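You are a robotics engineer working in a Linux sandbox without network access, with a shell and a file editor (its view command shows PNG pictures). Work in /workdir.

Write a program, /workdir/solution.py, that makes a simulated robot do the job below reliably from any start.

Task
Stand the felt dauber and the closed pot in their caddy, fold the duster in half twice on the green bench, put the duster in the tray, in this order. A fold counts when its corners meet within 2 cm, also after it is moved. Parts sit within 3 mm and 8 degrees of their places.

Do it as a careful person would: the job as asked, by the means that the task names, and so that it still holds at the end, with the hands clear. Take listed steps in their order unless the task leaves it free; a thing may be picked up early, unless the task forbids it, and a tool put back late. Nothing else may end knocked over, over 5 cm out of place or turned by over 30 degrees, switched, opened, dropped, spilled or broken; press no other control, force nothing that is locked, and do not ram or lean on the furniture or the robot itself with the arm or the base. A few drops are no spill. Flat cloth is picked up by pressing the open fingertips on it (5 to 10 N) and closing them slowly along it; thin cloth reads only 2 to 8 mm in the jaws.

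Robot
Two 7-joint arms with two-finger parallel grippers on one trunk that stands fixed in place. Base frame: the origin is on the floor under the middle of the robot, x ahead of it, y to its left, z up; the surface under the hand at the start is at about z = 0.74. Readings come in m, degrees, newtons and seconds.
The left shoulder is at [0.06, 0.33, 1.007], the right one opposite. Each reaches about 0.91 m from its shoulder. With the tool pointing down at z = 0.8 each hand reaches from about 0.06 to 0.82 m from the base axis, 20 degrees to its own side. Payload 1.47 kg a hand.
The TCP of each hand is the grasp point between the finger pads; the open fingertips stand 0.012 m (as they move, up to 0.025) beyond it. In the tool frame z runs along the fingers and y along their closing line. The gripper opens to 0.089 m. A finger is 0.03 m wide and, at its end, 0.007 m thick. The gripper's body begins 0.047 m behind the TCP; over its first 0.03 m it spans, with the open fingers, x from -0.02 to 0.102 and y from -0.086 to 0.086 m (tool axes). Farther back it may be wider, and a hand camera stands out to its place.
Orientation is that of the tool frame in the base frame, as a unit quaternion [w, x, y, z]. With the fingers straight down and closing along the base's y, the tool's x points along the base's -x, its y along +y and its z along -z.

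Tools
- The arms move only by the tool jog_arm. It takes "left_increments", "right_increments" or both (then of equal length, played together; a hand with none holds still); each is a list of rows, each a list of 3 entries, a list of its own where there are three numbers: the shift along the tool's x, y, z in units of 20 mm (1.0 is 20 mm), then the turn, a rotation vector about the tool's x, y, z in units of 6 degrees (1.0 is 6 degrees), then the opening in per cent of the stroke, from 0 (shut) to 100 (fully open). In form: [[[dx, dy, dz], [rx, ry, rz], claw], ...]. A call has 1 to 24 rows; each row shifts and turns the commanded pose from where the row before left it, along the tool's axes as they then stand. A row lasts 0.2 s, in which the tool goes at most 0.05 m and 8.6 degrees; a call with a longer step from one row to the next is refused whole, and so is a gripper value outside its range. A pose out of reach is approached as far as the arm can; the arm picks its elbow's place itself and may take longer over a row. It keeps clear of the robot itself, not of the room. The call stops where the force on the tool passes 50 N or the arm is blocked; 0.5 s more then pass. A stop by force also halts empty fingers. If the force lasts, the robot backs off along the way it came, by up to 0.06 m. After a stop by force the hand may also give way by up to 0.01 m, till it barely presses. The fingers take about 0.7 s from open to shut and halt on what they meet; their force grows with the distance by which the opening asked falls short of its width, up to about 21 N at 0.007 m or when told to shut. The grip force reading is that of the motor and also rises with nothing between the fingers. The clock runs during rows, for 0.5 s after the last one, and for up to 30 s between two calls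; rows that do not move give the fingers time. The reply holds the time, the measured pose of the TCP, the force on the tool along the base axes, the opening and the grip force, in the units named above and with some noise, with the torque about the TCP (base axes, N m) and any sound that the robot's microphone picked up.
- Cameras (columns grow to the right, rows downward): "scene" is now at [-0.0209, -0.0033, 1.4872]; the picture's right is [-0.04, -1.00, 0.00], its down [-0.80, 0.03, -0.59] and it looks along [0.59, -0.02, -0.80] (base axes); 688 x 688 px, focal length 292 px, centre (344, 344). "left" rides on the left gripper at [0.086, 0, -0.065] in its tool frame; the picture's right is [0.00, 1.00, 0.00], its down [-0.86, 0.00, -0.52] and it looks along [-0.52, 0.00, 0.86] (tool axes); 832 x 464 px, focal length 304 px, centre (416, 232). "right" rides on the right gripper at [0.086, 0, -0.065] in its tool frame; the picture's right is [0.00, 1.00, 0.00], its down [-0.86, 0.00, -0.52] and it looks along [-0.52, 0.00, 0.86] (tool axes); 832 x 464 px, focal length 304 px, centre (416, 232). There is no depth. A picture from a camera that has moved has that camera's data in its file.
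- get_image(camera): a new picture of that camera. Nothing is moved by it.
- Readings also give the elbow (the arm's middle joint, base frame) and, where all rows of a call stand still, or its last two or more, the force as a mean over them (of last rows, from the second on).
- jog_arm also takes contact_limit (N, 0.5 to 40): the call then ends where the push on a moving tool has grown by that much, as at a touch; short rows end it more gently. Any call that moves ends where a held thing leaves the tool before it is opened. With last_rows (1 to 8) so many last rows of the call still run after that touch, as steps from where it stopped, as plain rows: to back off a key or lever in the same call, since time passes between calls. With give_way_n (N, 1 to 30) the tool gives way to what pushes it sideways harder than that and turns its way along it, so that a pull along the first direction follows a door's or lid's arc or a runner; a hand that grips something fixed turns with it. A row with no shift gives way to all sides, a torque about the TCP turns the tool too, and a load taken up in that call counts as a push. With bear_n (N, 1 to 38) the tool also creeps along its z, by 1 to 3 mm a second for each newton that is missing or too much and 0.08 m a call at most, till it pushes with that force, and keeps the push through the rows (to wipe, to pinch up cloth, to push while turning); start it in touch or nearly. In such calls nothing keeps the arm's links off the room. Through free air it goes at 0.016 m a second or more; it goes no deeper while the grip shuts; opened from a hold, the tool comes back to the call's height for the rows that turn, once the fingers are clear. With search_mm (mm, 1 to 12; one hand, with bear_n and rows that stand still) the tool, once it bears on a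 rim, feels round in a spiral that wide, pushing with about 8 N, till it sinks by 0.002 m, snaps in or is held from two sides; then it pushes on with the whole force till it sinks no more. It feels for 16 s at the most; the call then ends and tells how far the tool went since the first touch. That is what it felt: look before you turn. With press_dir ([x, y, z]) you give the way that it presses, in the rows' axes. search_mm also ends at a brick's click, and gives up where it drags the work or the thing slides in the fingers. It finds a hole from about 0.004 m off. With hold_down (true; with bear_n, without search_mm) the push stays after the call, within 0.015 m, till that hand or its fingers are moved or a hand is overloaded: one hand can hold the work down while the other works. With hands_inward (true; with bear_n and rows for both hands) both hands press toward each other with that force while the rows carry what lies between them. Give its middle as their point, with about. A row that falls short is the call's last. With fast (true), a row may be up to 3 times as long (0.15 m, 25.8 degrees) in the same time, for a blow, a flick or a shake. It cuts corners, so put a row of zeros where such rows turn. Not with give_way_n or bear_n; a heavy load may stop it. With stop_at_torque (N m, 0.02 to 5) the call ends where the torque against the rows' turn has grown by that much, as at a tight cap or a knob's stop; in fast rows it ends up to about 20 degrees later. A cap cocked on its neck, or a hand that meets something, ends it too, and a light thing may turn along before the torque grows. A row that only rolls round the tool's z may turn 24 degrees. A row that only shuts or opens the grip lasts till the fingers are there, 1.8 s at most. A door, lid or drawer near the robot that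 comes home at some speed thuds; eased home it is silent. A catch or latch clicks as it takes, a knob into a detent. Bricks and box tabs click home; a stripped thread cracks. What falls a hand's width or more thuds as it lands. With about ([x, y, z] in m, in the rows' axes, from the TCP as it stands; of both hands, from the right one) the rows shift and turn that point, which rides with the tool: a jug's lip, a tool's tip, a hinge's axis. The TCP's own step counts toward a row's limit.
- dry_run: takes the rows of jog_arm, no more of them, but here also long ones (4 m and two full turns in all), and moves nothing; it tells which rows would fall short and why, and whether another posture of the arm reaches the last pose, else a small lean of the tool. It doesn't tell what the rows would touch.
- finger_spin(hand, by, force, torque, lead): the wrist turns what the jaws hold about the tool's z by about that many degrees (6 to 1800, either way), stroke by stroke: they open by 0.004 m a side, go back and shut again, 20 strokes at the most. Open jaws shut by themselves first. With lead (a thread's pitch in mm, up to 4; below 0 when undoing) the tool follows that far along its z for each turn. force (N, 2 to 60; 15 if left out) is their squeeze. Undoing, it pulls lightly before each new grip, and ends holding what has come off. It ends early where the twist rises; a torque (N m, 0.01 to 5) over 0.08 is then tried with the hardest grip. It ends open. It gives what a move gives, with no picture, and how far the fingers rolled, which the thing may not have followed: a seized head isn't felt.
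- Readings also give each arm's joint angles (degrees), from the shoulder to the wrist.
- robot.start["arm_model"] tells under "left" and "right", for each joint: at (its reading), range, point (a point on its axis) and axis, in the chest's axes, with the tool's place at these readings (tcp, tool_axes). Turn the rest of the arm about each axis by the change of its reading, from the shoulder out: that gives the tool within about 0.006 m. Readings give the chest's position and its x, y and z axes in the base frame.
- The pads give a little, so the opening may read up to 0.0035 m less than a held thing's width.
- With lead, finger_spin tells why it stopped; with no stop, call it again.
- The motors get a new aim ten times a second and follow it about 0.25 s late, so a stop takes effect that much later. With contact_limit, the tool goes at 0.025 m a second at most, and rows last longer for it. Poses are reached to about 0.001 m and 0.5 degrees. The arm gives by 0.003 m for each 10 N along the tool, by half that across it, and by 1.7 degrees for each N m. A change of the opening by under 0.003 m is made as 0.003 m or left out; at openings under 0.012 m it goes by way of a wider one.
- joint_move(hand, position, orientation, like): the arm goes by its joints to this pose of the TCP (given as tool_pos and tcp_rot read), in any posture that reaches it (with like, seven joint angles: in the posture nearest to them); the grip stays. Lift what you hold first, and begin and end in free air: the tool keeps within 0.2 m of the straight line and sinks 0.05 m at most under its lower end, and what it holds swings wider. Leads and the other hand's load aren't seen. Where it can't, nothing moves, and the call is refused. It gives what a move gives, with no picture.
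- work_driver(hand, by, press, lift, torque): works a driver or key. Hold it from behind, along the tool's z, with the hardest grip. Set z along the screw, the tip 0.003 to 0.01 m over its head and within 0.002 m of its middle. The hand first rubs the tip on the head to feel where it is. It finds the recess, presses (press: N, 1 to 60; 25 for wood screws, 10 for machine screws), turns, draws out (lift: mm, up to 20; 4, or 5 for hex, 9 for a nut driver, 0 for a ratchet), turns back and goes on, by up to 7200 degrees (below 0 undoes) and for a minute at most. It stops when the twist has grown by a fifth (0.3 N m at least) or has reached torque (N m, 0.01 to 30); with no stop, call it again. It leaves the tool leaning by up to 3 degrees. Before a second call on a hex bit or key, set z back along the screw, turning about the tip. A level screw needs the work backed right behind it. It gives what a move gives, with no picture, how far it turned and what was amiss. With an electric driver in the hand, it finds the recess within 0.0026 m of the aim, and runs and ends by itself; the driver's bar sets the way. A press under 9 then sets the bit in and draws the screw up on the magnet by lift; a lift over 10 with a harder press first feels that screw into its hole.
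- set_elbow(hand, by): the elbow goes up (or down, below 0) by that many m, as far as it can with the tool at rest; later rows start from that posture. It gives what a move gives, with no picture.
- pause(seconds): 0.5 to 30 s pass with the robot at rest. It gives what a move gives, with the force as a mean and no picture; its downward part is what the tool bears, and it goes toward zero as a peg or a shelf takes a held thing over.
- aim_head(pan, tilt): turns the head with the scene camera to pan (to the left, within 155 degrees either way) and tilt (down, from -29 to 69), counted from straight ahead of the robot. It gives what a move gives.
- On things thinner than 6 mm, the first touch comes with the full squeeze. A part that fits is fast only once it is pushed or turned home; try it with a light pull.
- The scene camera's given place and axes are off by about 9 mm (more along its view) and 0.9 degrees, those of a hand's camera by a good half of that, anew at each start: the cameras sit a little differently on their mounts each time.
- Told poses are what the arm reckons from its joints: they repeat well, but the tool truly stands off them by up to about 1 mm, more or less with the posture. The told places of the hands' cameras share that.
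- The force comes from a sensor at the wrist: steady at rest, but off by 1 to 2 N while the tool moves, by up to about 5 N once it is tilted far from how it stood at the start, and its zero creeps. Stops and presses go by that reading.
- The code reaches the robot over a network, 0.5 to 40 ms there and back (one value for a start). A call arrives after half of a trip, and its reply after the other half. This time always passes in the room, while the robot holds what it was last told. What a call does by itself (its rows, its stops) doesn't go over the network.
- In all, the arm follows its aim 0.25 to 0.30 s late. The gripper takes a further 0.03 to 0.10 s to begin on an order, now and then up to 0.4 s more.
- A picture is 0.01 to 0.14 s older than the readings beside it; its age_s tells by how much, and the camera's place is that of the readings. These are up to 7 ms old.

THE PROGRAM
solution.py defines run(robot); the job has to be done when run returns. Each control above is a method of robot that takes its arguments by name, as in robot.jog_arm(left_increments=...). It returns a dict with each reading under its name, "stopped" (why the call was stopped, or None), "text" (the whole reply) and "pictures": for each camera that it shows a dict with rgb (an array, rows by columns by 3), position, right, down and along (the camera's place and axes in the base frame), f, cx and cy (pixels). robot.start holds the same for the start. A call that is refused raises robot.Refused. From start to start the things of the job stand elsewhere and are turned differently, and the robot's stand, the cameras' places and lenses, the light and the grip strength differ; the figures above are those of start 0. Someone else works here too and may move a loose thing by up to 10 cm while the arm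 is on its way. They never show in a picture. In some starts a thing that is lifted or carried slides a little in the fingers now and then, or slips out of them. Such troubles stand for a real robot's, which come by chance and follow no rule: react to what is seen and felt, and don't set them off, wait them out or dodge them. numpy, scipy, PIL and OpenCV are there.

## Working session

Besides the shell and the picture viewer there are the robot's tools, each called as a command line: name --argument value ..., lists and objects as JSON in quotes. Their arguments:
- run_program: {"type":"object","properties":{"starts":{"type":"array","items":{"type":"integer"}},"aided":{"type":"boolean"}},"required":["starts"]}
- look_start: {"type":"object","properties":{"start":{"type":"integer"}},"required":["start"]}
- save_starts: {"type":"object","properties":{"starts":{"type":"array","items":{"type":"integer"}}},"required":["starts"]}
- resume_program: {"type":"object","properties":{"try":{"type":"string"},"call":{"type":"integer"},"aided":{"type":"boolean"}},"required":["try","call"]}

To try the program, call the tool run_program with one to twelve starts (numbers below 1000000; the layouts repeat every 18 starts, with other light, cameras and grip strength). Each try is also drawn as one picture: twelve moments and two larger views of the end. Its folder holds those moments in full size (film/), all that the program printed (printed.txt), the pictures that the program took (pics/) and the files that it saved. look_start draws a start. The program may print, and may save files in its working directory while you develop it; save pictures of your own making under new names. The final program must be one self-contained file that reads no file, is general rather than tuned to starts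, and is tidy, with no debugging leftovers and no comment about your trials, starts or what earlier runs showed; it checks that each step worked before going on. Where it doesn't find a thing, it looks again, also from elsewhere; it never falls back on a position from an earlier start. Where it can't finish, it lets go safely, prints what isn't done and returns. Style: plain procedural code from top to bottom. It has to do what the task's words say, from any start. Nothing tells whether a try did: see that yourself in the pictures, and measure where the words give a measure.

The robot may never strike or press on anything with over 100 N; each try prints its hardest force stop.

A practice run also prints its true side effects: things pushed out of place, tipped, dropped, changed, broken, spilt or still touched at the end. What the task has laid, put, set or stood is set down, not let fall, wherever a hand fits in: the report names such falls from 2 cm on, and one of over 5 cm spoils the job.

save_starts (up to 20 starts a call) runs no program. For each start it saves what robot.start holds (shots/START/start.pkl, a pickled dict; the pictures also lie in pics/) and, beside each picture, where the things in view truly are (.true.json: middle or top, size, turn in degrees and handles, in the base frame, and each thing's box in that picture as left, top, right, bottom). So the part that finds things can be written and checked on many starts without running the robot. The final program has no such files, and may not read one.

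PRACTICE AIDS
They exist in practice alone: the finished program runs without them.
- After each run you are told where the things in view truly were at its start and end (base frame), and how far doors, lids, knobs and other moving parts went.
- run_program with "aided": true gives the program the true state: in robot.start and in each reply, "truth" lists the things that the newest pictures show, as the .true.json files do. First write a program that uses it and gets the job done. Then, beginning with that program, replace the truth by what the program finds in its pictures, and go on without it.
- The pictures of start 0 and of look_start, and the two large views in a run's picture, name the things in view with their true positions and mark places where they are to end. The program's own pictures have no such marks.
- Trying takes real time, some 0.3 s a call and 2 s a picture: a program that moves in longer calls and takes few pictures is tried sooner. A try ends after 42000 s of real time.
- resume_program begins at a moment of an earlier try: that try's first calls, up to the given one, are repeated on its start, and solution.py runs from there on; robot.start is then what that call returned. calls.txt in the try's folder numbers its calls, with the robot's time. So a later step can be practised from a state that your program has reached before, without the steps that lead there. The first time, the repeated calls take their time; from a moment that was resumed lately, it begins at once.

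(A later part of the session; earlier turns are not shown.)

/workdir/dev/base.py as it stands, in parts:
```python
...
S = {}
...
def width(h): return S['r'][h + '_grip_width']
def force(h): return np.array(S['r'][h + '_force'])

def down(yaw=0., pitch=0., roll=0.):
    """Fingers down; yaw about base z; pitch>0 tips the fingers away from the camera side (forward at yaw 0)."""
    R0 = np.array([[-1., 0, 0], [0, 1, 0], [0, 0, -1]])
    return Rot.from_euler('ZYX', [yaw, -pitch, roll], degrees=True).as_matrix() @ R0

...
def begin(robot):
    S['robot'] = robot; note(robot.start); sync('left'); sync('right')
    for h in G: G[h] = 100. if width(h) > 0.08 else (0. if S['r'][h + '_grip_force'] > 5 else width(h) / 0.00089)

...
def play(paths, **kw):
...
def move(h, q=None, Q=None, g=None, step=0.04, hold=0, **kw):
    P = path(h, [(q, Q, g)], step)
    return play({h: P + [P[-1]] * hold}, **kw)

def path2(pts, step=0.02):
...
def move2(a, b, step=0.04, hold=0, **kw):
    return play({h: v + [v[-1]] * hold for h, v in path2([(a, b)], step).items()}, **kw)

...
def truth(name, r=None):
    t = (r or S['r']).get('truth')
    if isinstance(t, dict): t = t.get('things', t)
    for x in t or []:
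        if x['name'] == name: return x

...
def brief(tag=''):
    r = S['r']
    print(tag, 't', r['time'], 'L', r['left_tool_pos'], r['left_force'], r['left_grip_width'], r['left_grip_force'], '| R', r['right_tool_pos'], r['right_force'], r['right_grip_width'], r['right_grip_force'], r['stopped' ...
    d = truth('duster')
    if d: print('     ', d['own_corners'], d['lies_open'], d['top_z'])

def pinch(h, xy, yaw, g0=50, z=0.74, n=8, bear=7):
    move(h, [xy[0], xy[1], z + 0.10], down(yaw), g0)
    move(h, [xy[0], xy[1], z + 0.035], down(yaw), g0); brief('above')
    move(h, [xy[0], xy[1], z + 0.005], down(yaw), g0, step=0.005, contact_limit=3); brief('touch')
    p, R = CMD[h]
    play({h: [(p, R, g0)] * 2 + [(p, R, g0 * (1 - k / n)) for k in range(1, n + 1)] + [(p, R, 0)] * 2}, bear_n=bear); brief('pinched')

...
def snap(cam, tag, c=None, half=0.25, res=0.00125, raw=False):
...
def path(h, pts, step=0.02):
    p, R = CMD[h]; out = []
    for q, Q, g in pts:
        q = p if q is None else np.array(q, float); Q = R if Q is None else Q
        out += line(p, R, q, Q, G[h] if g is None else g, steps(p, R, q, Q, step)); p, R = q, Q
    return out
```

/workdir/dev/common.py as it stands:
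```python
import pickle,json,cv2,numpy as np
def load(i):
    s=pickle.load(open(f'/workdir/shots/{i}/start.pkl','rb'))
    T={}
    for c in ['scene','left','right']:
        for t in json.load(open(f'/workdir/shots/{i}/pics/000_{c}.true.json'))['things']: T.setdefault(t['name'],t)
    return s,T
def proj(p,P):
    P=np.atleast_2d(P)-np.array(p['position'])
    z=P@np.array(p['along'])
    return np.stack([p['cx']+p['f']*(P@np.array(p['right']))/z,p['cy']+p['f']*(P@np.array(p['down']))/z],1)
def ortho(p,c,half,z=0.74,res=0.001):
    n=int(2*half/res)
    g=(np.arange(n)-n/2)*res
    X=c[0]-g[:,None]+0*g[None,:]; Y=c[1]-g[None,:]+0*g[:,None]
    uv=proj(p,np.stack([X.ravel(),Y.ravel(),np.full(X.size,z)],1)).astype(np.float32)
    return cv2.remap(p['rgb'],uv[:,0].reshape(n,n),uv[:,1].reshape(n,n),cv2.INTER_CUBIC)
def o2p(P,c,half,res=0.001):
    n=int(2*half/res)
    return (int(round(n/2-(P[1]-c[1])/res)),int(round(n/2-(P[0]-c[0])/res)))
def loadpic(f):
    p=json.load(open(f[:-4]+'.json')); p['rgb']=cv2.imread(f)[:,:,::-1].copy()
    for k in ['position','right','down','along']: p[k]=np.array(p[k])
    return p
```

```bash
cd /workdir; cat dev/cal4.py | head -60; cat dev/e3.py; python3 -c "
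import json
for i in (0,3):
    print(json.dumps(json.load(open(f'shots/{i}/pics/000_scene.true.json'))))
"
```

```text
from cal1 import *
from scipy.ndimage import map_coordinates
import glob
SIFT={(0,'right'):[6.1,4.1,-8.3,-.05,-.2,.06],(0,'left'):[-6.05,-.8,9.9,-.34,-.47,0],(3,'right'):[-.5,-4.2,1.2,-.2,-.05,-.6],(3,'left'):[7.9,-.8,-5.6,.23,-.14,-.02],
(7,'right'):[3.2,-1.5,-6.8,.2,-.5,.08],(7,'left'):[-2.1,-1,-3,.27,-.03,-.28],(9,'right'):[2.8,.24,-5.3,-.24,-.2,.16],(9,'left'):[1,3.4,3.7,.04,-.09,-.14]}
def m6(v): return np.r_[np.array(v[:3])/1000,np.radians(v[3:])]
def prj(m,P,f=303.6):
    C=Rot.from_rotvec(m[3:]).as_matrix()@CAM_AX
    q=(P-CAM_AT-m[:3])@C
    return q[:,:2]/q[:,2:]*f+[415.5,231.5]
def back(m,uv,ax,val):
    C=Rot.from_rotvec(m[3:]).as_matrix()@CAM_AX
    r=C@np.r_[(np.array(uv)-[415.5,231.5])/303.6,1]; o=CAM_AT+m[:3]
    return o+r*(val-o[ax])/r[ax]
m=m6(SIFT[0,'right'])
for n,uv,ax,val in [] and [('S4',(285,299),1,-.0444),('S4',(297,338),1,-.0444),('S5',(296,352),1,-.0444),('S5',(263,435),1,-.0444),('S3',(263,293),0,.0145),('S3',(278,293),0,.0145),('S1',(261,295),0,.0145),('S1',(241,328),0,.0145),('S2',(235,332),0,.0125),('S2',(193,398),0,.0125)]:
    print(n,back(m,uv,ax,val)*1000)
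def run(robot):
    begin(robot)
    t0=time.time()
    move('right',[0.45,-0.15,1.1],down(-90))
    move('right',[0.45,-0.15,1.1],down(-180,-30))
    for y in (0,90,180,270):
        move('right',[0.45,-0.15,1.1],down(-180,-30))
        if y>0: move('left',[0.45,0.24,1.19],down(y-45),step=0.03)
        move('left',[0.30,0.24,1.17],down(y),step=0.03); note(robot.pause(seconds=1)); brief(y)
        play({'left':path('left',[([0.31,0.24,1.12],None,0),([0.68,0.24,0.79],None,0)],0.025)}); brief(y)
        move('right',[0.42,0.10,0.98],down(-180,-30)); 
        snap('right',y,(0.48,0.22))
        print(time.time()-t0)
{"time_s": 0.0, "things": [{"name": "caddy", "centre": [0.496, -0.263, 0.748], "size": [0.135, 0.068, 0.016], "yaw": -86.0, "tilt": 0, "foot_top_z": [0.74, 0.756], "box": [391, 339, 440, 363]}, {"name": "turned pot", "centre": [0.501, -0.103, 0.759], "size": [0.049, 0.049, 0.038], "yaw": -87.0, "tilt": 0, "foot_top_z": [0.74, 0.778], "box": [356, 339, 373, 358]}, {"name": "turned lid", "centre": [0.41, -0.083, 0.756], "size": [0.056, 0.056, 0.032], "yaw": -51.0, "tilt": 0, "foot_top_z": [0.74, 0.772], "box": [350, 367, 369, 386]}, {"name": "felt dauber", "centre": [0.403, -0.231, 0.767], "size": [0.024, 0.024, 0.054], "yaw": -127.0, "tilt": 0, "foot_top_z": [0.74, 0.794], "box": [406, 367, 416, 381]}, {"name": "duster", "centre": [0.547, 0.089, 0.759], "corners": [[0.445, -0.008, 0.752], [0.646, 0.093, 0.761], [0.577, 0.172, 0.741], [0.438, 0.052, 0.741]], "top_z": 0.816, "own_corners": [[0.579, 0.126, 0.743], [0.646, 0.093, 0.761], [0.447, 0.03, 0.741], [0.511, 0.157, 0.744]], "lies_open": 0.25, "box": [277, 315, 334, 371]}, {"name": "green bench", "top": [0.69, -0.37, 0.74], "size": [0.68, 1.28], "yaw": 180.0}, {"name": "tray", "top": [0.69, -0.236, 0.745], "size":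 [0.2, 0.2], "yaw": -115.0}, {"name": "maple pillar", "centre": [0.462, -0.423, 0.822], "size": [0.018, 0.018, 0.139], "yaw": -90.0, "tilt": 0, "foot_top_z": [0.753, 0.892], "box": [468, 328, 489, 358]}, {"name": "red candle", "centre": [0.408, -0.423, 0.78], "size": [0.014, 0.014, 0.072], "yaw": -90.0, "tilt": 0, "foot_top_z": [0.744, 0.816], "box": [473, 361, 484, 373]}, {"name": "maple pillar", "centre": [0.462, -0.471, 0.822], "size": [0.018, 0.018, 0.139], "yaw": -90.0, "tilt": 0, "foot_top_z": [0.753, 0.892], "box": [483, 327, 507, 357]}, {"name": "red candle", "centre": [0.408, -0.471, 0.78], "size": [0.014, 0.014, 0.072], "yaw": -90.0, "tilt": 0, "foot_top_z": [0.744, 0.816], "box": [489, 361, 501, 372]}, {"name": "maple pillar", "centre": [0.462, -0.519, 0.822], "size": [0.018, 0.018, 0.139], "yaw": -90.0, "tilt": 0, "foot_top_z": [0.753, 0.892], "box": [499, 327, 524, 357]}, {"name": "red candle", "centre": [0.408, -0.519, 0.78], "size": [0.014, 0.014, 0.072], "yaw": -90.0, "tilt": 0, "foot_top_z": [0.744, 0.816], "box": [506, 360, 517, 372]}, {"name": "pillar rack", "centre": [0.435, -0.495, 0.752], "size": [0.19, 0.1, 0.024], "yaw": -90.0, "tilt": 0, "foot_top_z": [0.74, 0.764], "box": [459, 348, 535, 382]}, {"name": "maple pillar", "centre": [0.462, -0.567, 0.822], "size": [0.018, 0.018, 0.139], "yaw": -90.0, "tilt": 0, "foot_top_z": [0.753, 0.892], "box": [514, 326, 542, 356]}, {"name": "red candle", "centre": [0.408, -0.567, 0.78], "size": [0.014, 0.014, 0.072], "yaw": -90.0, "tilt": 0, "foot_top_z": [0.744, 0.816], "box": [521, 359, 534, 372]}]}
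{"time_s": 0.0, "things": [{"name": "caddy", "centre": [0.4, -0.1, 0.748], "size": [0.135, 0.068, 0.016], "yaw": -90.0, "tilt": 0, "foot_top_z": [0.74, 0.756], "box": [396, 388, 449, 423]}, {"name": "turned pot", "centre": [0.301, -0.05, 0.759], "size": [0.049, 0.049, 0.038], "yaw": 38.0, "tilt": 0, "foot_top_z": [0.74, 0.778], "box": [390, 421, 412, 445]}, {"name": "turned lid", "centre": [0.372, 0.063, 0.756], "size": [0.056, 0.056, 0.032], "yaw": -110.0, "tilt": 0, "foot_top_z": [0.74, 0.772], "box": [352, 392, 372, 412]}, {"name": "felt dauber", "centre": [0.384, -0.203, 0.767], "size": [0.024, 0.024, 0.054], "yaw": 22.0, "tilt": 0, "foot_top_z": [0.74, 0.794], "box": [456, 408, 470, 424]}, {"name": "duster", "centre": [0.463, 0.233, 0.756], "corners": [[0.323, 0.182, 0.743], [0.549, 0.168, 0.761], [0.539, 0.288, 0.766], [0.369, 0.295, 0.769]], "top_z": 0.796, "own_corners": [[0.508, 0.251, 0.741], [0.549, 0.168, 0.761], [0.335, 0.225, 0.741], [0.469, 0.322, 0.741]], "lies_open": 0.29, "box": [281, 336, 340, 408]}, {"name": "green bench", "top": [0.59, -0.22, 0.74], "size": [0.68, 1.28], "yaw": 180.0}, {"name": "tray", "top": [0.589, -0.086, 0.745], "size": [0.2, 0.2], "yaw": -80.0}, {"name": "maple pillar", "centre": [0.362, -0.273, 0.822], "size": [0.018, 0.018, 0.139], "yaw": -90.0, "tilt": 0, "foot_top_z": [0.753, 0.892], "box": [488, 405, 515, 433]}, {"name": "maple pillar", "centre": [0.362, -0.321, 0.822], "size": [0.018, 0.018, 0.139], "yaw": -90.0, "tilt": 0, "foot_top_z": [0.753, 0.892], "box": [508, 410, 538, 437]}, {"name": "maple pillar", "centre": [0.362, -0.369, 0.822], "size": [0.018, 0.018, 0.139], "yaw": -90.0, "tilt": 0, "foot_top_z": [0.753, 0.892], "box": [528, 414, 562, 442]}, {"name": "red candle", "centre": [0.308, -0.273, 0.78], "size": [0.014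, 0.014, 0.072], "yaw": -90.0, "tilt": 0, "foot_top_z": [0.744, 0.816], "box": [489, 442, 502, 454]}, {"name": "red candle", "centre": [0.308, -0.321, 0.78], "size": [0.014, 0.014, 0.072], "yaw": -90.0, "tilt": 0, "foot_top_z": [0.744, 0.816], "box": [510, 446, 524, 458]}, {"name": "maple pillar", "centre": [0.362, -0.417, 0.822], "size": [0.018, 0.018, 0.139], "yaw": -90.0, "tilt": 0, "foot_top_z": [0.753, 0.892], "box": [548, 419, 586, 446]}, {"name": "vane wheel", "centre": [0.528, -0.33, 0.763], "size": [0.17, 0.17, 0.046], "yaw": -90.0, "tilt": 0, "foot_top_z": [0.74, 0.786], "box": [476, 358, 538, 408]}, {"name": "pillar rack", "centre": [0.335, -0.345, 0.752], "size": [0.19, 0.1, 0.024], "yaw": -90.0, "tilt": 0, "foot_top_z": [0.74, 0.764], "box": [478, 419, 569, 480]}, {"name": "red candle", "centre": [0.308, -0.369, 0.78], "size": [0.014, 0.014, 0.072], "yaw": -90.0, "tilt": 0, "foot_top_z": [0.744, 0.816], "box": [531, 451, 547, 463]}]}
```

View /workdir/start0/pics/000_scene.png

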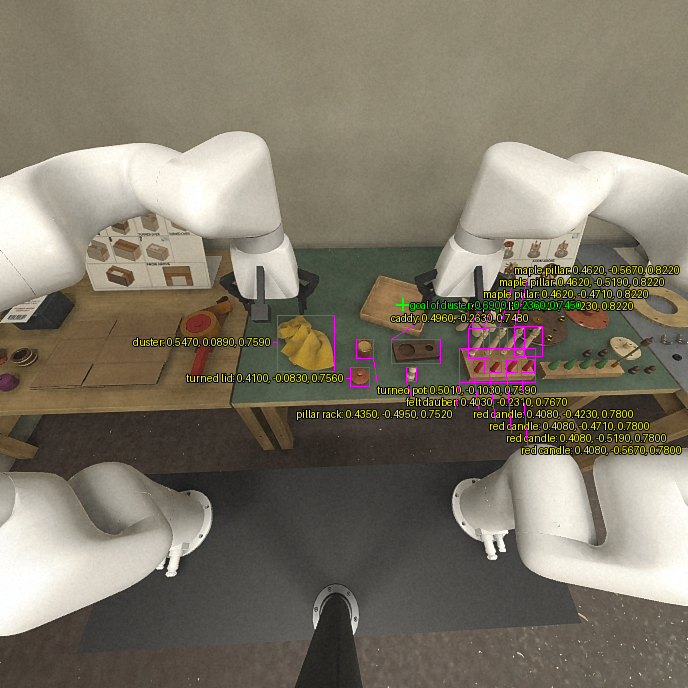

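View /workdir/dev/dust0.png

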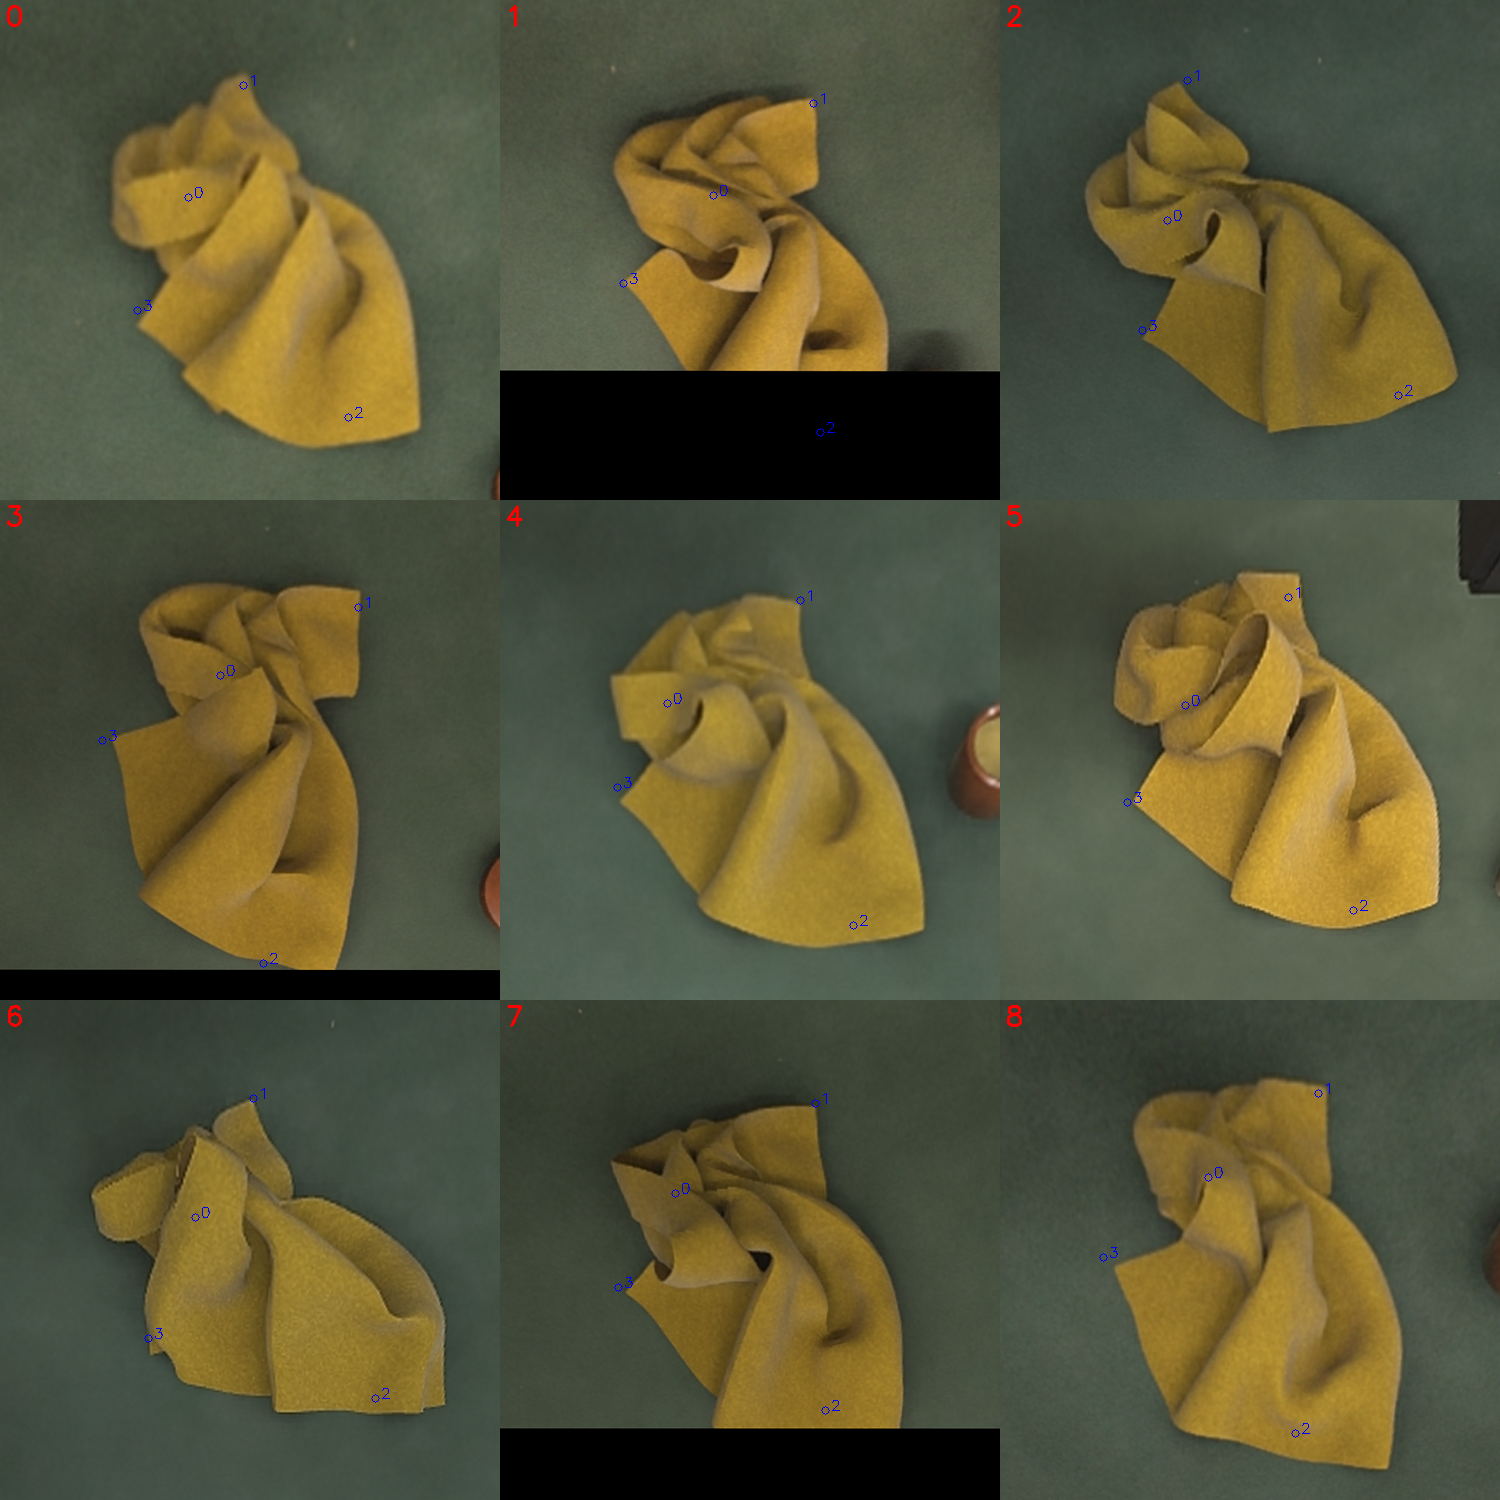

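```bash
cd /workdir; python3 -c "
import sys; sys.path.insert(0,'dev')
from common import *
for i in range(18):
    s,T=load(i); b=T['green bench']['top']; x0=b[0]-.34; y1=b[1]+.64
    f=lambda n:'%.2f,%5.2f'%tuple((T[n].get('centre') or T[n]['top'])[:2])
    print('%2d x0 %.2f y1 %.2f'%(i,x0,y1),'cad',f('caddy'),'%4d'%T['caddy']['yaw'],'pot',f('turned pot'),'lid',f('turned lid'),'dau',f('felt dauber'),'dus',f('duster'),'tray',f('tray'),'%4d'%T['tray']['yaw'], 'c1',T['duster']['own_corners'][1][:2],'c2',T['duster']['own_corners'][2][:2])
"; sed -n 1,30p dev/cal1.py; cat runs/006_start3/printed.txt | cut -c1-220 | tail -30
```

```text
 0 x0 0.35 y1 0.27 cad 0.50,-0.26  -86 pot 0.50,-0.10 lid 0.41,-0.08 dau 0.40,-0.23 dus 0.55, 0.09 tray 0.69,-0.24 -115 c1 [0.646, 0.093] c2 [0.447, 0.03]
 1 x0 0.25 y1 0.27 cad 0.40,-0.25  -96 pot 0.30,-0.09 lid 0.29,-0.24 dau 0.40,-0.36 dus 0.40, 0.03 tray 0.58,-0.25  -82 c1 [0.491, -0.007] c2 [0.294, -0.011]
 2 x0 0.30 y1 0.32 cad 0.46,-0.24  -75 pot 0.45,-0.07 lid 0.35,-0.21 dau 0.34,-0.07 dus 0.51, 0.12 tray 0.65,-0.21  -81 c1 [0.609, 0.163] c2 [0.42, 0.036]
 3 x0 0.25 y1 0.42 cad 0.40,-0.10  -90 pot 0.30,-0.05 lid 0.37, 0.06 dau 0.38,-0.20 dus 0.46, 0.23 tray 0.59,-0.09  -80 c1 [0.549, 0.168] c2 [0.335, 0.225]
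 4 x0 0.35 y1 0.27 cad 0.52,-0.28  -90 pot 0.51,-0.07 lid 0.42,-0.22 dau 0.38,-0.34 dus 0.52, 0.07 tray 0.70,-0.22  -75 c1 [0.608, 0.043] c2 [0.413, 0.011]
 5 x0 0.35 y1 0.27 cad 0.51,-0.27  -82 pot 0.38,-0.12 lid 0.37,-0.26 dau 0.52,-0.12 dus 0.60, 0.04 tray 0.71,-0.24  -70 c1 [0.69, 0.018] c2 [0.502, -0.021]
 6 x0 0.35 y1 0.32 cad 0.50,-0.13 -113 pot 0.39,-0.17 lid 0.40,-0.29 dau 0.41,-0.11 dus 0.53, 0.13 tray 0.70,-0.18  -94 c1 [0.623, 0.13] c2 [0.443, 0.057]
 7 x0 0.20 y1 0.37 cad 0.34,-0.06   94 pot 0.25,-0.01 lid 0.34,-0.23 dau 0.25,-0.24 dus 0.43, 0.19 tray 0.56,-0.16  -93 c1 [0.516, 0.152] c2 [0.332, 0.146]
 8 x0 0.40 y1 0.22 cad 0.56,-0.34  -90 pot 0.57,-0.10 lid 0.45,-0.36 dau 0.51,-0.22 dus 0.57, 0.06 tray 0.74,-0.31  -83 c1 [0.664, 0.023] c2 [0.46, 0.037]
 9 x0 0.40 y1 0.37 cad 0.55,-0.15  -90 pot 0.45,-0.07 lid 0.63, 0.04 dau 0.46,-0.21 dus 0.57, 0.16 tray 0.73,-0.15 -101 c1 [0.664, 0.144] c2 [0.479, 0.098]
10 x0 0.30 y1 0.27 cad 0.47,-0.26  -92 pot 0.39,-0.11 lid 0.34,-0.28 dau 0.33,-0.35 dus 0.56, 0.10 tray 0.65,-0.24  -88 c1 [0.66, 0.079] c2 [0.456, 0.049]
11 x0 0.20 y1 0.32 cad 0.34,-0.14  -95 pot 0.24,-0.30 lid 0.23,-0.19 dau 0.34,-0.03 dus 0.37, 0.16 tray 0.54,-0.16  -68 c1 [0.467, 0.12] c2 [0.27, 0.104]
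12 x0 0.20 y1 0.32 cad 0.36,-0.19  -90 pot 0.37,-0.06 lid 0.27,-0.21 dau 0.29,-0.28 dus 0.43, 0.14 tray 0.55,-0.21  -93 c1 [0.522, 0.138] c2 [0.326, 0.075]
13 x0 0.20 y1 0.32 cad 0.36,-0.25  -96 pot 0.34,-0.10 lid 0.25,-0.16 dau 0.28,-0.24 dus 0.34, 0.12 tray 0.55,-0.17 -108 c1 [0.436, 0.072] c2 [0.235, 0.087]
14 x0 0.20 y1 0.37 cad 0.38,-0.20 -100 pot 0.33,-0.01 lid 0.23,-0.04 dau 0.29,-0.25 dus 0.38, 0.17 tray 0.58,-0.15  -98 c1 [0.479, 0.126] c2 [0.268, 0.14]
15 x0 0.30 y1 0.37 cad 0.44,-0.15  -92 pot 0.39, 0.04 lid 0.35,-0.15 dau 0.36,-0.26 dus 0.46, 0.25 tray 0.63,-0.10  -96 c1 [0.559, 0.223] c2 [0.369, 0.167]
16 x0 0.30 y1 0.37 cad 0.44,-0.15 -100 pot 0.35,-0.17 lid 0.42,-0.01 dau 0.39,-0.25 dus 0.44, 0.21 tray 0.64,-0.12  -76 c1 [0.531, 0.154] c2 [0.318, 0.185]
17 x0 0.30 y1 0.27 cad 0.45,-0.24  -93 pot 0.41,-0.12 lid 0.34,-0.06 dau 0.44,-0.36 dus 0.42, 0.12 tray 0.65,-0.23  -66 c1 [0.524, 0.085] c2 [0.32, 0.093]
import sys,time; sys.path.insert(0,'/workdir/dev')
from common import *
from scipy.spatial.transform import Rotation as Rot
from scipy.optimize import least_squares
np.set_printoptions(suppress=True,linewidth=150,precision=4)
CAM_AT=np.array([0.086,0,-0.0645])
a=np.radians(31.13); CAM_AX=np.array([[0,-np.cos(a),-np.sin(a)],[1,0,0],[0,-np.sin(a),np.cos(a)]])
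def views(run,hand):
    V=[]
    for h,s,p in pickle.load(open('/workdir/'+run+'/log.pkl','rb')):
        if h!=hand: continue
        C=np.stack([p['right'],p['down'],p['along']],1)
        R=C@CAM_AX.T
        V.append(dict(R=R,t=np.array(s[h+'_tool_pos']),told=p['position'],f=p['f'],c=np.array([p['cx'],p['cy']]),rgb=p['rgb']))
    return V
def pose(v,m,mode=0):
    C=v['R']@Rot.from_rotvec(m[3:6]).as_matrix()@CAM_AX
    o=v['t']+v['R']@CAM_AT
    o=o+mode*(v['told']-o)
    return o+v['R']@m[:3],C
def feats(v):
    g=cv2.cvtColor(v['rgb'],cv2.COLOR_RGB2GRAY)
    g=cv2.createCLAHE(2.0,(6,4)).apply(g)
    mask=np.full(g.shape,255,np.uint8); mask[265:,90:330]=0; mask[265:,500:740]=0
    k,d=cv2.SIFT_create(2500,contrastThreshold=0.015,enable_precise_upscale=True).detectAndCompute(g,mask)
    d=np.sqrt(d/d.sum(1,keepdims=True))
    v['ray']=np.c_[(np.array([x.pt for x in k])+0.5-v['c'])/v['f'],np.ones(len(k))]; v['d']=d
def tri(o1,r1,o2,r2):
    n=np.cross(r1,r2); nn=(n*n).sum(1); b=o2-o1
    s=(np.cross(b,r2)*n).sum(1)/nn; t=(np.cross(b,r1)*n).sum(1)/nn
0 t 28.2 L [0.3007, 0.2397, 1.1695] [-0.1, 0.1, -0.3] 0.0019 25.1 | R [0.4498, -0.1499, 1.1006] [1.0, 0.1, 0.3] 0.0888 0.2 None
      [[0.394, 0.202, 0.891], [0.282, 0.19, 0.754], [0.293, 0.261, 0.894], [0.299, 0.24, 1.143]] 0.14 1.157
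0 t 33.5 L [0.6813, 0.2421, 0.7898] [-0.4, -0.2, -0.1] 0.0019 24.5 | R [0.4501, -0.1501, 1.1003] [0.7, 0.1, 0.4] 0.0888 0.1 None
      [[0.566, 0.237, 0.741], [0.323, 0.173, 0.741], [0.453, 0.302, 0.741], [0.679, 0.243, 0.764]] 0.44 0.779
55.609941720962524
90 t 45.9 L [0.3005, 0.2394, 1.1693] [0.1, 0.0, -0.3] 0.0019 25.1 | R [0.4505, -0.1497, 1.1008] [0.6, 0.1, 0.1] 0.0888 0.1 None
      [[0.355, 0.298, 0.887], [0.345, 0.211, 0.751], [0.296, 0.227, 0.897], [0.3, 0.236, 1.143]] 0.14 1.158
90 t 51.1 L [0.6808, 0.2426, 0.7894] [0.1, -0.1, -0.4] 0.0019 25.0 | R [0.4505, -0.1497, 1.1008] [0.3, 0.2, 0.2] 0.0888 0.0 None
      [[0.55, 0.337, 0.741], [0.377, 0.22, 0.741], [0.435, 0.177, 0.741], [0.68, 0.239, 0.763]] 0.69 0.778
SHORT ['right hand out of reach, approached as far as the arm can: row 7 (row 7: the arm would meet the other arm; short by 0.017 m and 0.0 degrees)']
108.71244502067566
180 t 62.1 L [0.3, 0.2399, 1.1688] [0.1, -0.1, -0.4] 0.0019 24.7 | R [0.4505, -0.1497, 1.1007] [0.8, 0.1, 0.1] 0.0888 0.0 None
      [[0.232, 0.302, 0.89], [0.287, 0.257, 0.776], [0.333, 0.206, 0.898], [0.305, 0.24, 1.143]] 0.15 1.158
180 t 67.4 L [0.681, 0.242, 0.7899] [0.2, 0.0, -0.3] 0.0019 25.0 | R [0.4505, -0.1497, 1.1007] [0.6, 0.2, -0.1] 0.0888 0.0 None
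      [[0.433, 0.282, 0.755], [0.352, 0.233, 0.765], [0.527, 0.254, 0.741], [0.686, 0.242, 0.764]] 0.5 0.779
SHORT ['right hand out of reach, approached as far as the arm can: row 7 (row 7: the arm would meet the other arm; short by 0.012 m and 0.0 degrees)']
165.9141435623169
270 t 79.9 L [0.2999, 0.2402, 1.1692] [0.1, 0.2, -0.4] 0.0019 25.4 | R [0.4496, -0.1488, 1.0998] [0.3, 0.1, 0.0] 0.0888 0.1 None
      [[0.229, 0.182, 0.894], [0.299, 0.22, 0.774], [0.342, 0.269, 0.895], [0.3, 0.247, 1.143]] 0.13 1.158
270 t 85.2 L [0.6802, 0.2417, 0.7897] [0.2, 0.0, -0.2] 0.0019 25.2 | R [0.4497, -0.149, 1.0997] [0.7, 0.2, 0.2] 0.0888 0.1 None
      [[0.441, 0.106, 0.741], [0.362, 0.246, 0.753], [0.474, 0.262, 0.741], [0.68, 0.249, 0.764]] 0.52 0.784
SHORT ['right hand out of reach, approached as far as the arm can: row 7 (row 7: the arm would meet the other arm; short by 0.01 m and 0.0 degrees)']
225.79932713508606
```

```bash
cd /workdir; cat >> dev/base.py <<'EOF'

def tr(n):
    t=truth(n); print('   ',n,t and (t['centre'],t['tilt'],t['foot_top_z']), S['r']['right_tool_pos'],S['r']['right_force'],width('right'),S['r']['stopped'] and S['r']['stopped'][-50:])

def parts(verbose=False):
    T={n:np.array(truth(n)['centre']) for n in ['caddy','turned pot','turned lid','felt dauber']}
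    a=np.radians(truth('caddy')['yaw']); ax=np.array([np.cos(a),np.sin(a),0])
    R=down(-90)
    for n,zg,g0,dest,up in [('felt dauber',0.787,50,T['caddy']+0.043*ax,0.02),('turned pot',0.781,80,T['caddy']-0.0276*ax,0.02),('turned lid',0.785,50,T['caddy']-0.0276*ax,0.05)]:
        c=T[n]
        move('right',[c[0],c[1],0.86],R,g0); move('right',[c[0],c[1],zg],R,g0,hold=1)
        move('right',None,None,0)
        if verbose: tr(n)
        move('right',[c[0],c[1],0.86],R,0)
        move('right',[dest[0],dest[1],0.86],R,0); move('right',[dest[0],dest[1],zg+up],R,0,hold=2)
        move('right',[dest[0],dest[1],zg],R,0,step=0.004,contact_limit=4)
        if verbose: tr(n)
        move('right',None,None,g0); move('right',[dest[0],dest[1],0.87],R)
        if verbose: tr(n)
EOF
cat > dev/e6.py <<'EOF'
def run(robot):
    begin(robot)
    d=truth('duster'); b=truth('green bench')['top']; x0=b[0]-.34; y1=b[1]+.64
    parts(True)
    C=np.array(d['corners'])[:,:2]; a=np.array(d['own_corners'][1][:2])
    f=C[np.argmax(np.linalg.norm(C-a,axis=1))]; m=np.array(d['centre'][:2])
    A=a+0.015*(m-a)/np.linalg.norm(m-a); B=f+0.018*(m-f)/np.linalg.norm(m-f)
    th=np.degrees(np.arctan2(*(A-B)[::-1]))
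    print(A,B,th)
    snap('scene','start')
    move('left',[A[0],A[1]+0.05,1.0],down(90),50)
    move('left',[A[0],A[1],0.9],down(180+th),50)
    pinch('left',A,180+th)
    move('right',[B[0],B[1]-0.1,0.9],down(min(th,25)),50)
    pinch('right',B,min(th,25))
    snap('scene','pinched')
    yc=y1-0.17; xc=x0+0.17
    move2(([*A,0.86],None,0),([*B,0.86],None,0),step=0.03); brief('up')
    mid=(A+B)/2; r=np.linalg.norm(A-B)/2
    pts=[]
    for k in range(1,7):
        t=k/6; an=th+(90-th)*t; u=np.array([np.cos(np.radians(an)),np.sin(np.radians(an))]); c=mid+(np.array([xc+0.05,yc])-mid)*t; z=0.86+0.24*t
        pts.append((([*(c+r*u),z],down(180+an),0),([*(c-r*u),z],down(min(th,25)),0)))
    play(path2(pts,0.03)); brief('turned')
    snap('scene','hang',raw=True)
    for k in range(8):
        r+=0.01
        move2(([xc+0.05,yc+r,1.1],None,0),([xc+0.05,yc-r,1.1],None,0),step=0.005,hold=2); brief('r%.3f'%r)
        if force('right')[1]-force('left')[1]>4: break
    snap('scene','taut',raw=True)
    r-=0.005
    two=lambda x,z,g=0:(([x,yc+r,z],None,g),([x,yc-r,z],None,g))
    play(path2([two(xc+0.18,1.08),two(xc+0.14,1.0),two(xc-0.14,0.78)],0.025)); brief('laid')
    play(path2([two(xc-0.14,0.772),two(xc-0.14,0.772,50),two(xc-0.14,0.9,50)],0.025)); brief('open')
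    move2(([xc-0.1,yc+0.3,1.05],None,100),([xc-0.1,yc-0.4,1.05],None,100))
    snap('scene','laid')
EOF
cat dev/base.py dev/e6.py > solution.py
```

```text
(no output)
```

run_program --starts '[1,3]' --aided true

```text
start 1: the program ran to its end; ended at 86 s after 59 calls; force stops 0; side effects: pressed on the robot itself with the arm or base; picture: runs/009_start1/film.png
truly, at the start (base frame, m): caddy middle [0.397, -0.249, 0.748], turned -96.0 degrees; turned pot middle [0.304, -0.088, 0.759], turned -106.0 degrees; turned lid middle [0.295, -0.236, 0.756], turned -151.0 degrees; felt dauber middle [0.398, -0.358, 0.767], turned 32.0 degrees; duster middle [0.403, 0.031, 0.756], its own corners [[0.436, 0.053, 0.741], [0.491, -0.007, 0.764], [0.294, -0.011, 0.741], [0.383, 0.107, 0.741]], 26% lying open; green bench top [0.59, -0.37, 0.74], turned 180.0 degrees; tray top [0.581, -0.246, 0.745], turned -82.0 degrees; maple pillar middle [0.362, -0.471, 0.822], turned -90.0 degrees; maple pillar middle [0.362, -0.423, 0.822], turned -90.0 degrees; maple pillar middle [0.362, -0.519, 0.822], turned -90.0 degrees; maple pillar middle [0.362, -0.567, 0.822], turned -90.0 degrees; vane wheel middle [0.528, -0.48, 0.763], turned -90.0 degrees; red candle middle [0.308, -0.423, 0.78], turned -90.0 degrees; pillar rack middle [0.335, -0.495, 0.752], turned -90.0 degrees; pyramid base middle [0.495, -0.69, 0.755], turned -90.0 degrees; tray middle [0.581, -0.246, 0.755], turned -82.0 degrees
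truly, at the end (base frame, m): caddy middle [0.397, -0.249, 0.748], turned -96.0 degrees; turned pot middle [0.304, -0.088, 0.759], turned -106.0 degrees; turned lid middle [0.295, -0.236, 0.756], turned -151.0 degrees; felt dauber middle [0.398, -0.358, 0.767], turned 32.0 degrees; duster middle [0.459, 0.219, 0.753], its own corners [[0.551, 0.295, 0.745], [0.288, 0.265, 0.743], [0.563, 0.278, 0.741], [0.484, 0.173, 0.741]], 29% lying open; green bench top [0.59, -0.37, 0.74], turned 180.0 degrees; tray top [0.581, -0.246, 0.745], turned -82.0 degrees; maple pillar middle [0.362, -0.423, 0.822], turned -90.0 degrees; maple pillar middle [0.362, -0.471, 0.822], turned -90.0 degrees; red candle middle [0.308, -0.423, 0.78], turned -90.0 degrees; red tape gun middle [0.454, 0.4, 0.769], turned 0.0 degrees; maple pillar middle [0.362, -0.519, 0.822], turned -90.0 degrees; red candle middle [0.308, -0.471, 0.78], turned -90.0 degrees; postal carton right bottom flap middle [0.345, 0.57, 0.744], turned to -0.0 degrees (shut 90.0, open 0.0); red candle middle [0.308, -0.519, 0.78], turned -90.0 degrees; maple pillar middle [0.362, -0.567, 0.822], turned -90.0 degrees
truly, parts that move: postal carton right bottom flap turns from 90 (shut) to 0 (open) degrees: -0 at the start, -0 to -0 on the way, -0 at the end; postal carton right wall turns from 90 (shut) to 0 (open) degrees: 2 at the start, 2 to 2 on the way, 2 at the end; postal carton back bottom flap turns from 90 (shut) to 0 (open) degrees: 0 at the start, 0 to 0 on the way, 0 at the end; postal carton back wall turns from 90 (shut) to 0 (open) degrees: 178 at the start, 178 to 178 on the way, 178 at the end; postal carton back top flap turns from 90 (shut) to 0 (open) degrees: 0 at the start, 0 to 0 on the way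, 0 at the end
rt by 0.005 m and 0.0 degrees)']
r0.110 t 69.2 L [0.4742, 0.2091, 1.1005] [0.1, -0.2, 0.0] 0.0015 28.0 | R [0.4673, -0.013, 1.0967] [0.2, -0.1, 0.0] 0.0 23.1 None
      [[0.504, 0.282, 0.83], [0.483, 0.211, 1.086], [0.489, 0.26, 0.781], [0.449, 0.154, 0.741]] 0.15 1.086
r0.120 t 70.7 L [0.4698, 0.2198, 1.0999] [0.0, 0.1, -0.1] 0.0015 27.9 | R [0.4696, -0.02, 1.1] [0.0, -0.4, 0.4] 0.0 22.7 None
      [[0.5, 0.289, 0.828], [0.479, 0.222, 1.085], [0.482, 0.267, 0.779], [0.449, 0.154, 0.741]] 0.15 1.085
r0.130 t 72.3 L [0.4693, 0.2298, 1.0997] [-0.1, 0.0, 0.0] 0.0015 27.9 | R [0.4705, -0.0298, 1.0997] [-0.1, 0.0, 0.1] 0.0 22.6 None
      [[0.5, 0.3, 0.828], [0.478, 0.232, 1.085], [0.478, 0.28, 0.779], [0.449, 0.154, 0.741]] 0.15 1.085
r0.140 t 73.8 L [0.4696, 0.2398, 1.0996] [0.1, -0.1, -0.2] 0.0015 28.3 | R [0.4698, -0.0401, 1.1008] [0.5, -0.4, 0.4] 0.0 22.8 None
      [[0.503, 0.308, 0.828], [0.479, 0.242, 1.085], [0.479, 0.289, 0.779], [0.45, 0.154, 0.741]] 0.15 1.085
r0.150 t 75.4 L [0.4691, 0.2493, 1.0996] [-0.2, 0.0, -0.1] 0.0015 28.0 | R [0.4701, -0.0499, 1.1006] [0.2, 0.0, 0.6] 0.0 22.8 None
      [[0.501, 0.319, 0.828], [0.478, 0.252, 1.085], [0.478, 0.299, 0.779], [0.451, 0.154, 0.741]] 0.16 1.085
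r0.160 t 76.9 L [0.4695, 0.2598, 1.0998] [0.0, 0.0, -0.1] 0.0015 28.0 | R [0.4695, -0.0598, 1.1006] [-0.1, 0.0, 0.6] 0.0 23.0 None
      [[0.503, 0.327, 0.828], [0.479, 0.262, 1.085], [0.478, 0.308, 0.779], [0.453, 0.158, 0.741]] 0.16 1.085
r0.170 t 78.5 L [0.4693, 0.2694, 1.1002] [0.0, -0.4, 0.0] 0.0015 27.6 | R [0.4699, -0.0699, 1.1009] [0.7, -0.2, 0.3] 0.0 22.3 None
      [[0.501, 0.338, 0.828], [0.479, 0.272, 1.085], [0.476, 0.318, 0.779], [0.455, 0.169, 0.741]] 0.17 1.085
SHORT ['right hand out of reach, approached as far as the arm can: row 5 (row 5: joint 7 at its end (1 is at the shoulder); short by 0.003 m and 0.0 degrees)']
laid t 80.0 L [0.5784, 0.2651, 1.0833] [-0.1, 0.0, 0.1] 0.0015 27.8 | R [0.5745, -0.0657, 1.0842] [0.3, -0.1, 0.3] 0.0 22.7 None
      [[0.654, 0.262, 0.809], [0.588, 0.268, 1.068], [0.605, 0.304, 0.762], [0.484, 0.173, 0.741]] 0.17 1.068
SHORT ["right hand out of reach, approached as far as the arm can: row 13 (row 13: the arm would meet the robot's body; short by 0.022 m and 0.0 degrees)"]
open t 83.2 L [0.3627, 0.2641, 0.8578] [-0.5, -0.2, -0.1] 0.0015 27.9 | R [0.3775, -0.0661, 0.8739] [0.0, 0.0, 0.5] 0.0 22.7 None
      [[0.551, 0.295, 0.746], [0.372, 0.267, 0.843], [0.562, 0.278, 0.741], [0.484, 0.173, 0.741]] 0.26 0.843

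start 3: the program ran to its end; ended at 83 s after 56 calls; force stops 0; side effects: none; picture: runs/009_start3/film.png
truly, at the start (base frame, m): caddy middle [0.4, -0.1, 0.748], turned -90.0 degrees; turned pot middle [0.301, -0.05, 0.759], turned 38.0 degrees; turned lid middle [0.372, 0.063, 0.756], turned -110.0 degrees; felt dauber middle [0.384, -0.203, 0.767], turned 22.0 degrees; duster middle [0.463, 0.233, 0.756], its own corners [[0.508, 0.251, 0.741], [0.549, 0.168, 0.761], [0.335, 0.225, 0.741], [0.469, 0.322, 0.741]], 29% lying open; green bench top [0.59, -0.22, 0.74], turned 180.0 degrees; tray top [0.589, -0.086, 0.745], turned -80.0 degrees; maple pillar middle [0.362, -0.273, 0.822], turned -90.0 degrees; maple pillar middle [0.362, -0.321, 0.822], turned -90.0 degrees; maple pillar middle [0.362, -0.369, 0.822], turned -90.0 degrees; red candle middle [0.308, -0.273, 0.78], turned -90.0 degrees; red candle middle [0.308, -0.321, 0.78], turned -90.0 degrees; maple pillar middle [0.362, -0.417, 0.822], turned -90.0 degrees; vane wheel middle [0.528, -0.33, 0.763], turned -90.0 degrees; pillar rack middle [0.335, -0.345, 0.752], turned -90.0 degrees; red candle middle [0.308, -0.369, 0.78], turned -90.0 degrees
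truly, at the end (base frame, m): caddy middle [0.4, -0.1, 0.748], turned -90.0 degrees; turned pot middle [0.4, -0.072, 0.763], turned 39.0 degrees; turned lid middle [0.4, -0.072, 0.79], turned -110.0 degrees; felt dauber middle [0.4, -0.143, 0.771], turned 19.0 degrees; duster middle [0.465, 0.229, 0.754], its own corners [[0.516, 0.244, 0.741], [0.546, 0.152, 0.741], [0.335, 0.225, 0.741], [0.469, 0.322, 0.741]], 29% lying open; green bench top [0.59, -0.22, 0.74], turned 180.0 degrees; tray top [0.589, -0.086, 0.745], turned -80.0 degrees; maple pillar middle [0.362, -0.273, 0.822], turned -90.0 degrees; maple pillar middle [0.362, -0.321, 0.822], turned -90.0 degrees; red candle middle [0.308, -0.273, 0.78], turned -90.0 degrees; maple pillar middle [0.362, -0.369, 0.822], turned -90.0 degrees; red tape gun middle [0.454, 0.55, 0.769], turned 0.0 degrees; red candle middle [0.308, -0.321, 0.78], turned -90.0 degrees; red candle middle [0.308, -0.369, 0.78], turned -90.0 degrees; maple pillar middle [0.362, -0.417, 0.822], turned -90.0 degrees; pillar rack middle [0.335, -0.345, 0.752], turned -90.0 degrees
truly, parts that move: postal carton back bottom flap turns from 90 (shut) to 0 (open) degrees: 0 at the start, 0 to 0 on the way, 0 at the end; postal carton right wall turns from 90 (shut) to 0 (open) degrees: 2 at the start, 2 to 2 on the way, 2 at the end; postal carton back wall turns from 90 (shut) to 0 (open) degrees: 178 at the start, 178 to 178 on the way, 178 at the end
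 t 63.0 L [0.4707, 0.3578, 1.1003] [0.2, -0.1, -0.1] 0.0 20.0 | R [0.4694, 0.1414, 1.1003] [-0.1, 0.1, -0.4] 0.0 20.6 None
      [[0.516, 0.244, 0.741], [0.546, 0.152, 0.741], [0.335, 0.225, 0.741], [0.469, 0.322, 0.741]] 0.29 0.791
r0.119 t 64.5 L [0.4702, 0.3685, 1.1003] [0.2, -0.1, 0.0] 0.0 20.7 | R [0.4695, 0.1314, 1.1002] [0.2, 0.0, 0.0] 0.0 20.7 None
      [[0.516, 0.244, 0.741], [0.546, 0.152, 0.741], [0.335, 0.225, 0.741], [0.469, 0.322, 0.741]] 0.29 0.791
r0.129 t 66.0 L [0.4703, 0.3777, 1.1003] [0.2, 0.1, -0.2] 0.0 20.2 | R [0.4693, 0.121, 1.1006] [0.3, 0.0, -0.4] 0.0 20.6 None
      [[0.516, 0.244, 0.741], [0.546, 0.152, 0.741], [0.335, 0.225, 0.741], [0.469, 0.322, 0.741]] 0.29 0.791
r0.139 t 67.5 L [0.4706, 0.3881, 1.1002] [0.2, -0.1, 0.1] 0.0 20.5 | R [0.47, 0.1111, 1.1008] [0.1, 0.1, 0.0] 0.0 20.4 None
      [[0.516, 0.244, 0.741], [0.546, 0.152, 0.741], [0.335, 0.225, 0.741], [0.469, 0.322, 0.741]] 0.29 0.791
r0.149 t 69.0 L [0.4706, 0.3983, 1.1] [0.1, -0.1, -0.1] 0.0 20.1 | R [0.4697, 0.1015, 1.1009] [-0.1, -0.1, 0.0] 0.0 20.3 None
      [[0.516, 0.244, 0.741], [0.546, 0.152, 0.741], [0.335, 0.225, 0.741], [0.469, 0.322, 0.741]] 0.29 0.791
r0.159 t 70.6 L [0.4705, 0.4078, 1.1003] [0.1, 0.0, 0.2] 0.0 20.6 | R [0.4692, 0.0919, 1.1006] [0.1, -0.2, -0.1] 0.0 20.3 None
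      [[0.516, 0.244, 0.741], [0.546, 0.152, 0.741], [0.335, 0.225, 0.741], [0.469, 0.322, 0.741]] 0.29 0.791
r0.169 t 72.1 L [0.4705, 0.4178, 1.1003] [0.2, 0.0, -0.1] 0.0 20.9 | R [0.4695, 0.0818, 1.1013] [0.0, 0.2, -0.1] 0.0 20.1 None
      [[0.516, 0.244, 0.741], [0.546, 0.152, 0.741], [0.335, 0.225, 0.741], [0.469, 0.322, 0.741]] 0.29 0.791
r0.179 t 73.6 L [0.4706, 0.4276, 1.1003] [0.2, -0.2, -0.2] 0.0 20.0 | R [0.4697, 0.0716, 1.1008] [0.1, 0.1, 0.0] 0.0 20.4 None
      [[0.516, 0.244, 0.741], [0.546, 0.152, 0.741], [0.335, 0.225, 0.741], [0.469, 0.322, 0.741]] 0.29 0.791
SHORT ['right hand out of reach, approached as far as the arm can: row 4 (row 4: the arm is stretched; short by 0.006 m and 0.0 degrees)']
laid t 75.1 L [0.5572, 0.4241, 1.0871] [0.5, 0.0, -0.1] 0.0 20.1 | R [0.5506, 0.0744, 1.0873] [-0.1, 0.2, 0.0] 0.0 20.8 None
      [[0.516, 0.244, 0.741], [0.546, 0.152, 0.741], [0.335, 0.225, 0.741], [0.469, 0.322, 0.741]] 0.29 0.791
open t 81.0 L [0.2802, 0.4248, 0.8997] [0.3, 0.0, -0.1] 0.0449 0.0 | R [0.2802, 0.0761, 0.9012] [-0.1, -0.2, 0.0] 0.0449 0.0 None
      [[0.516, 0.244, 0.741], [0.546, 0.152, 0.741], [0.335, 0.225, 0.741], [0.469, 0.322, 0.741]] 0.29 0.791
```

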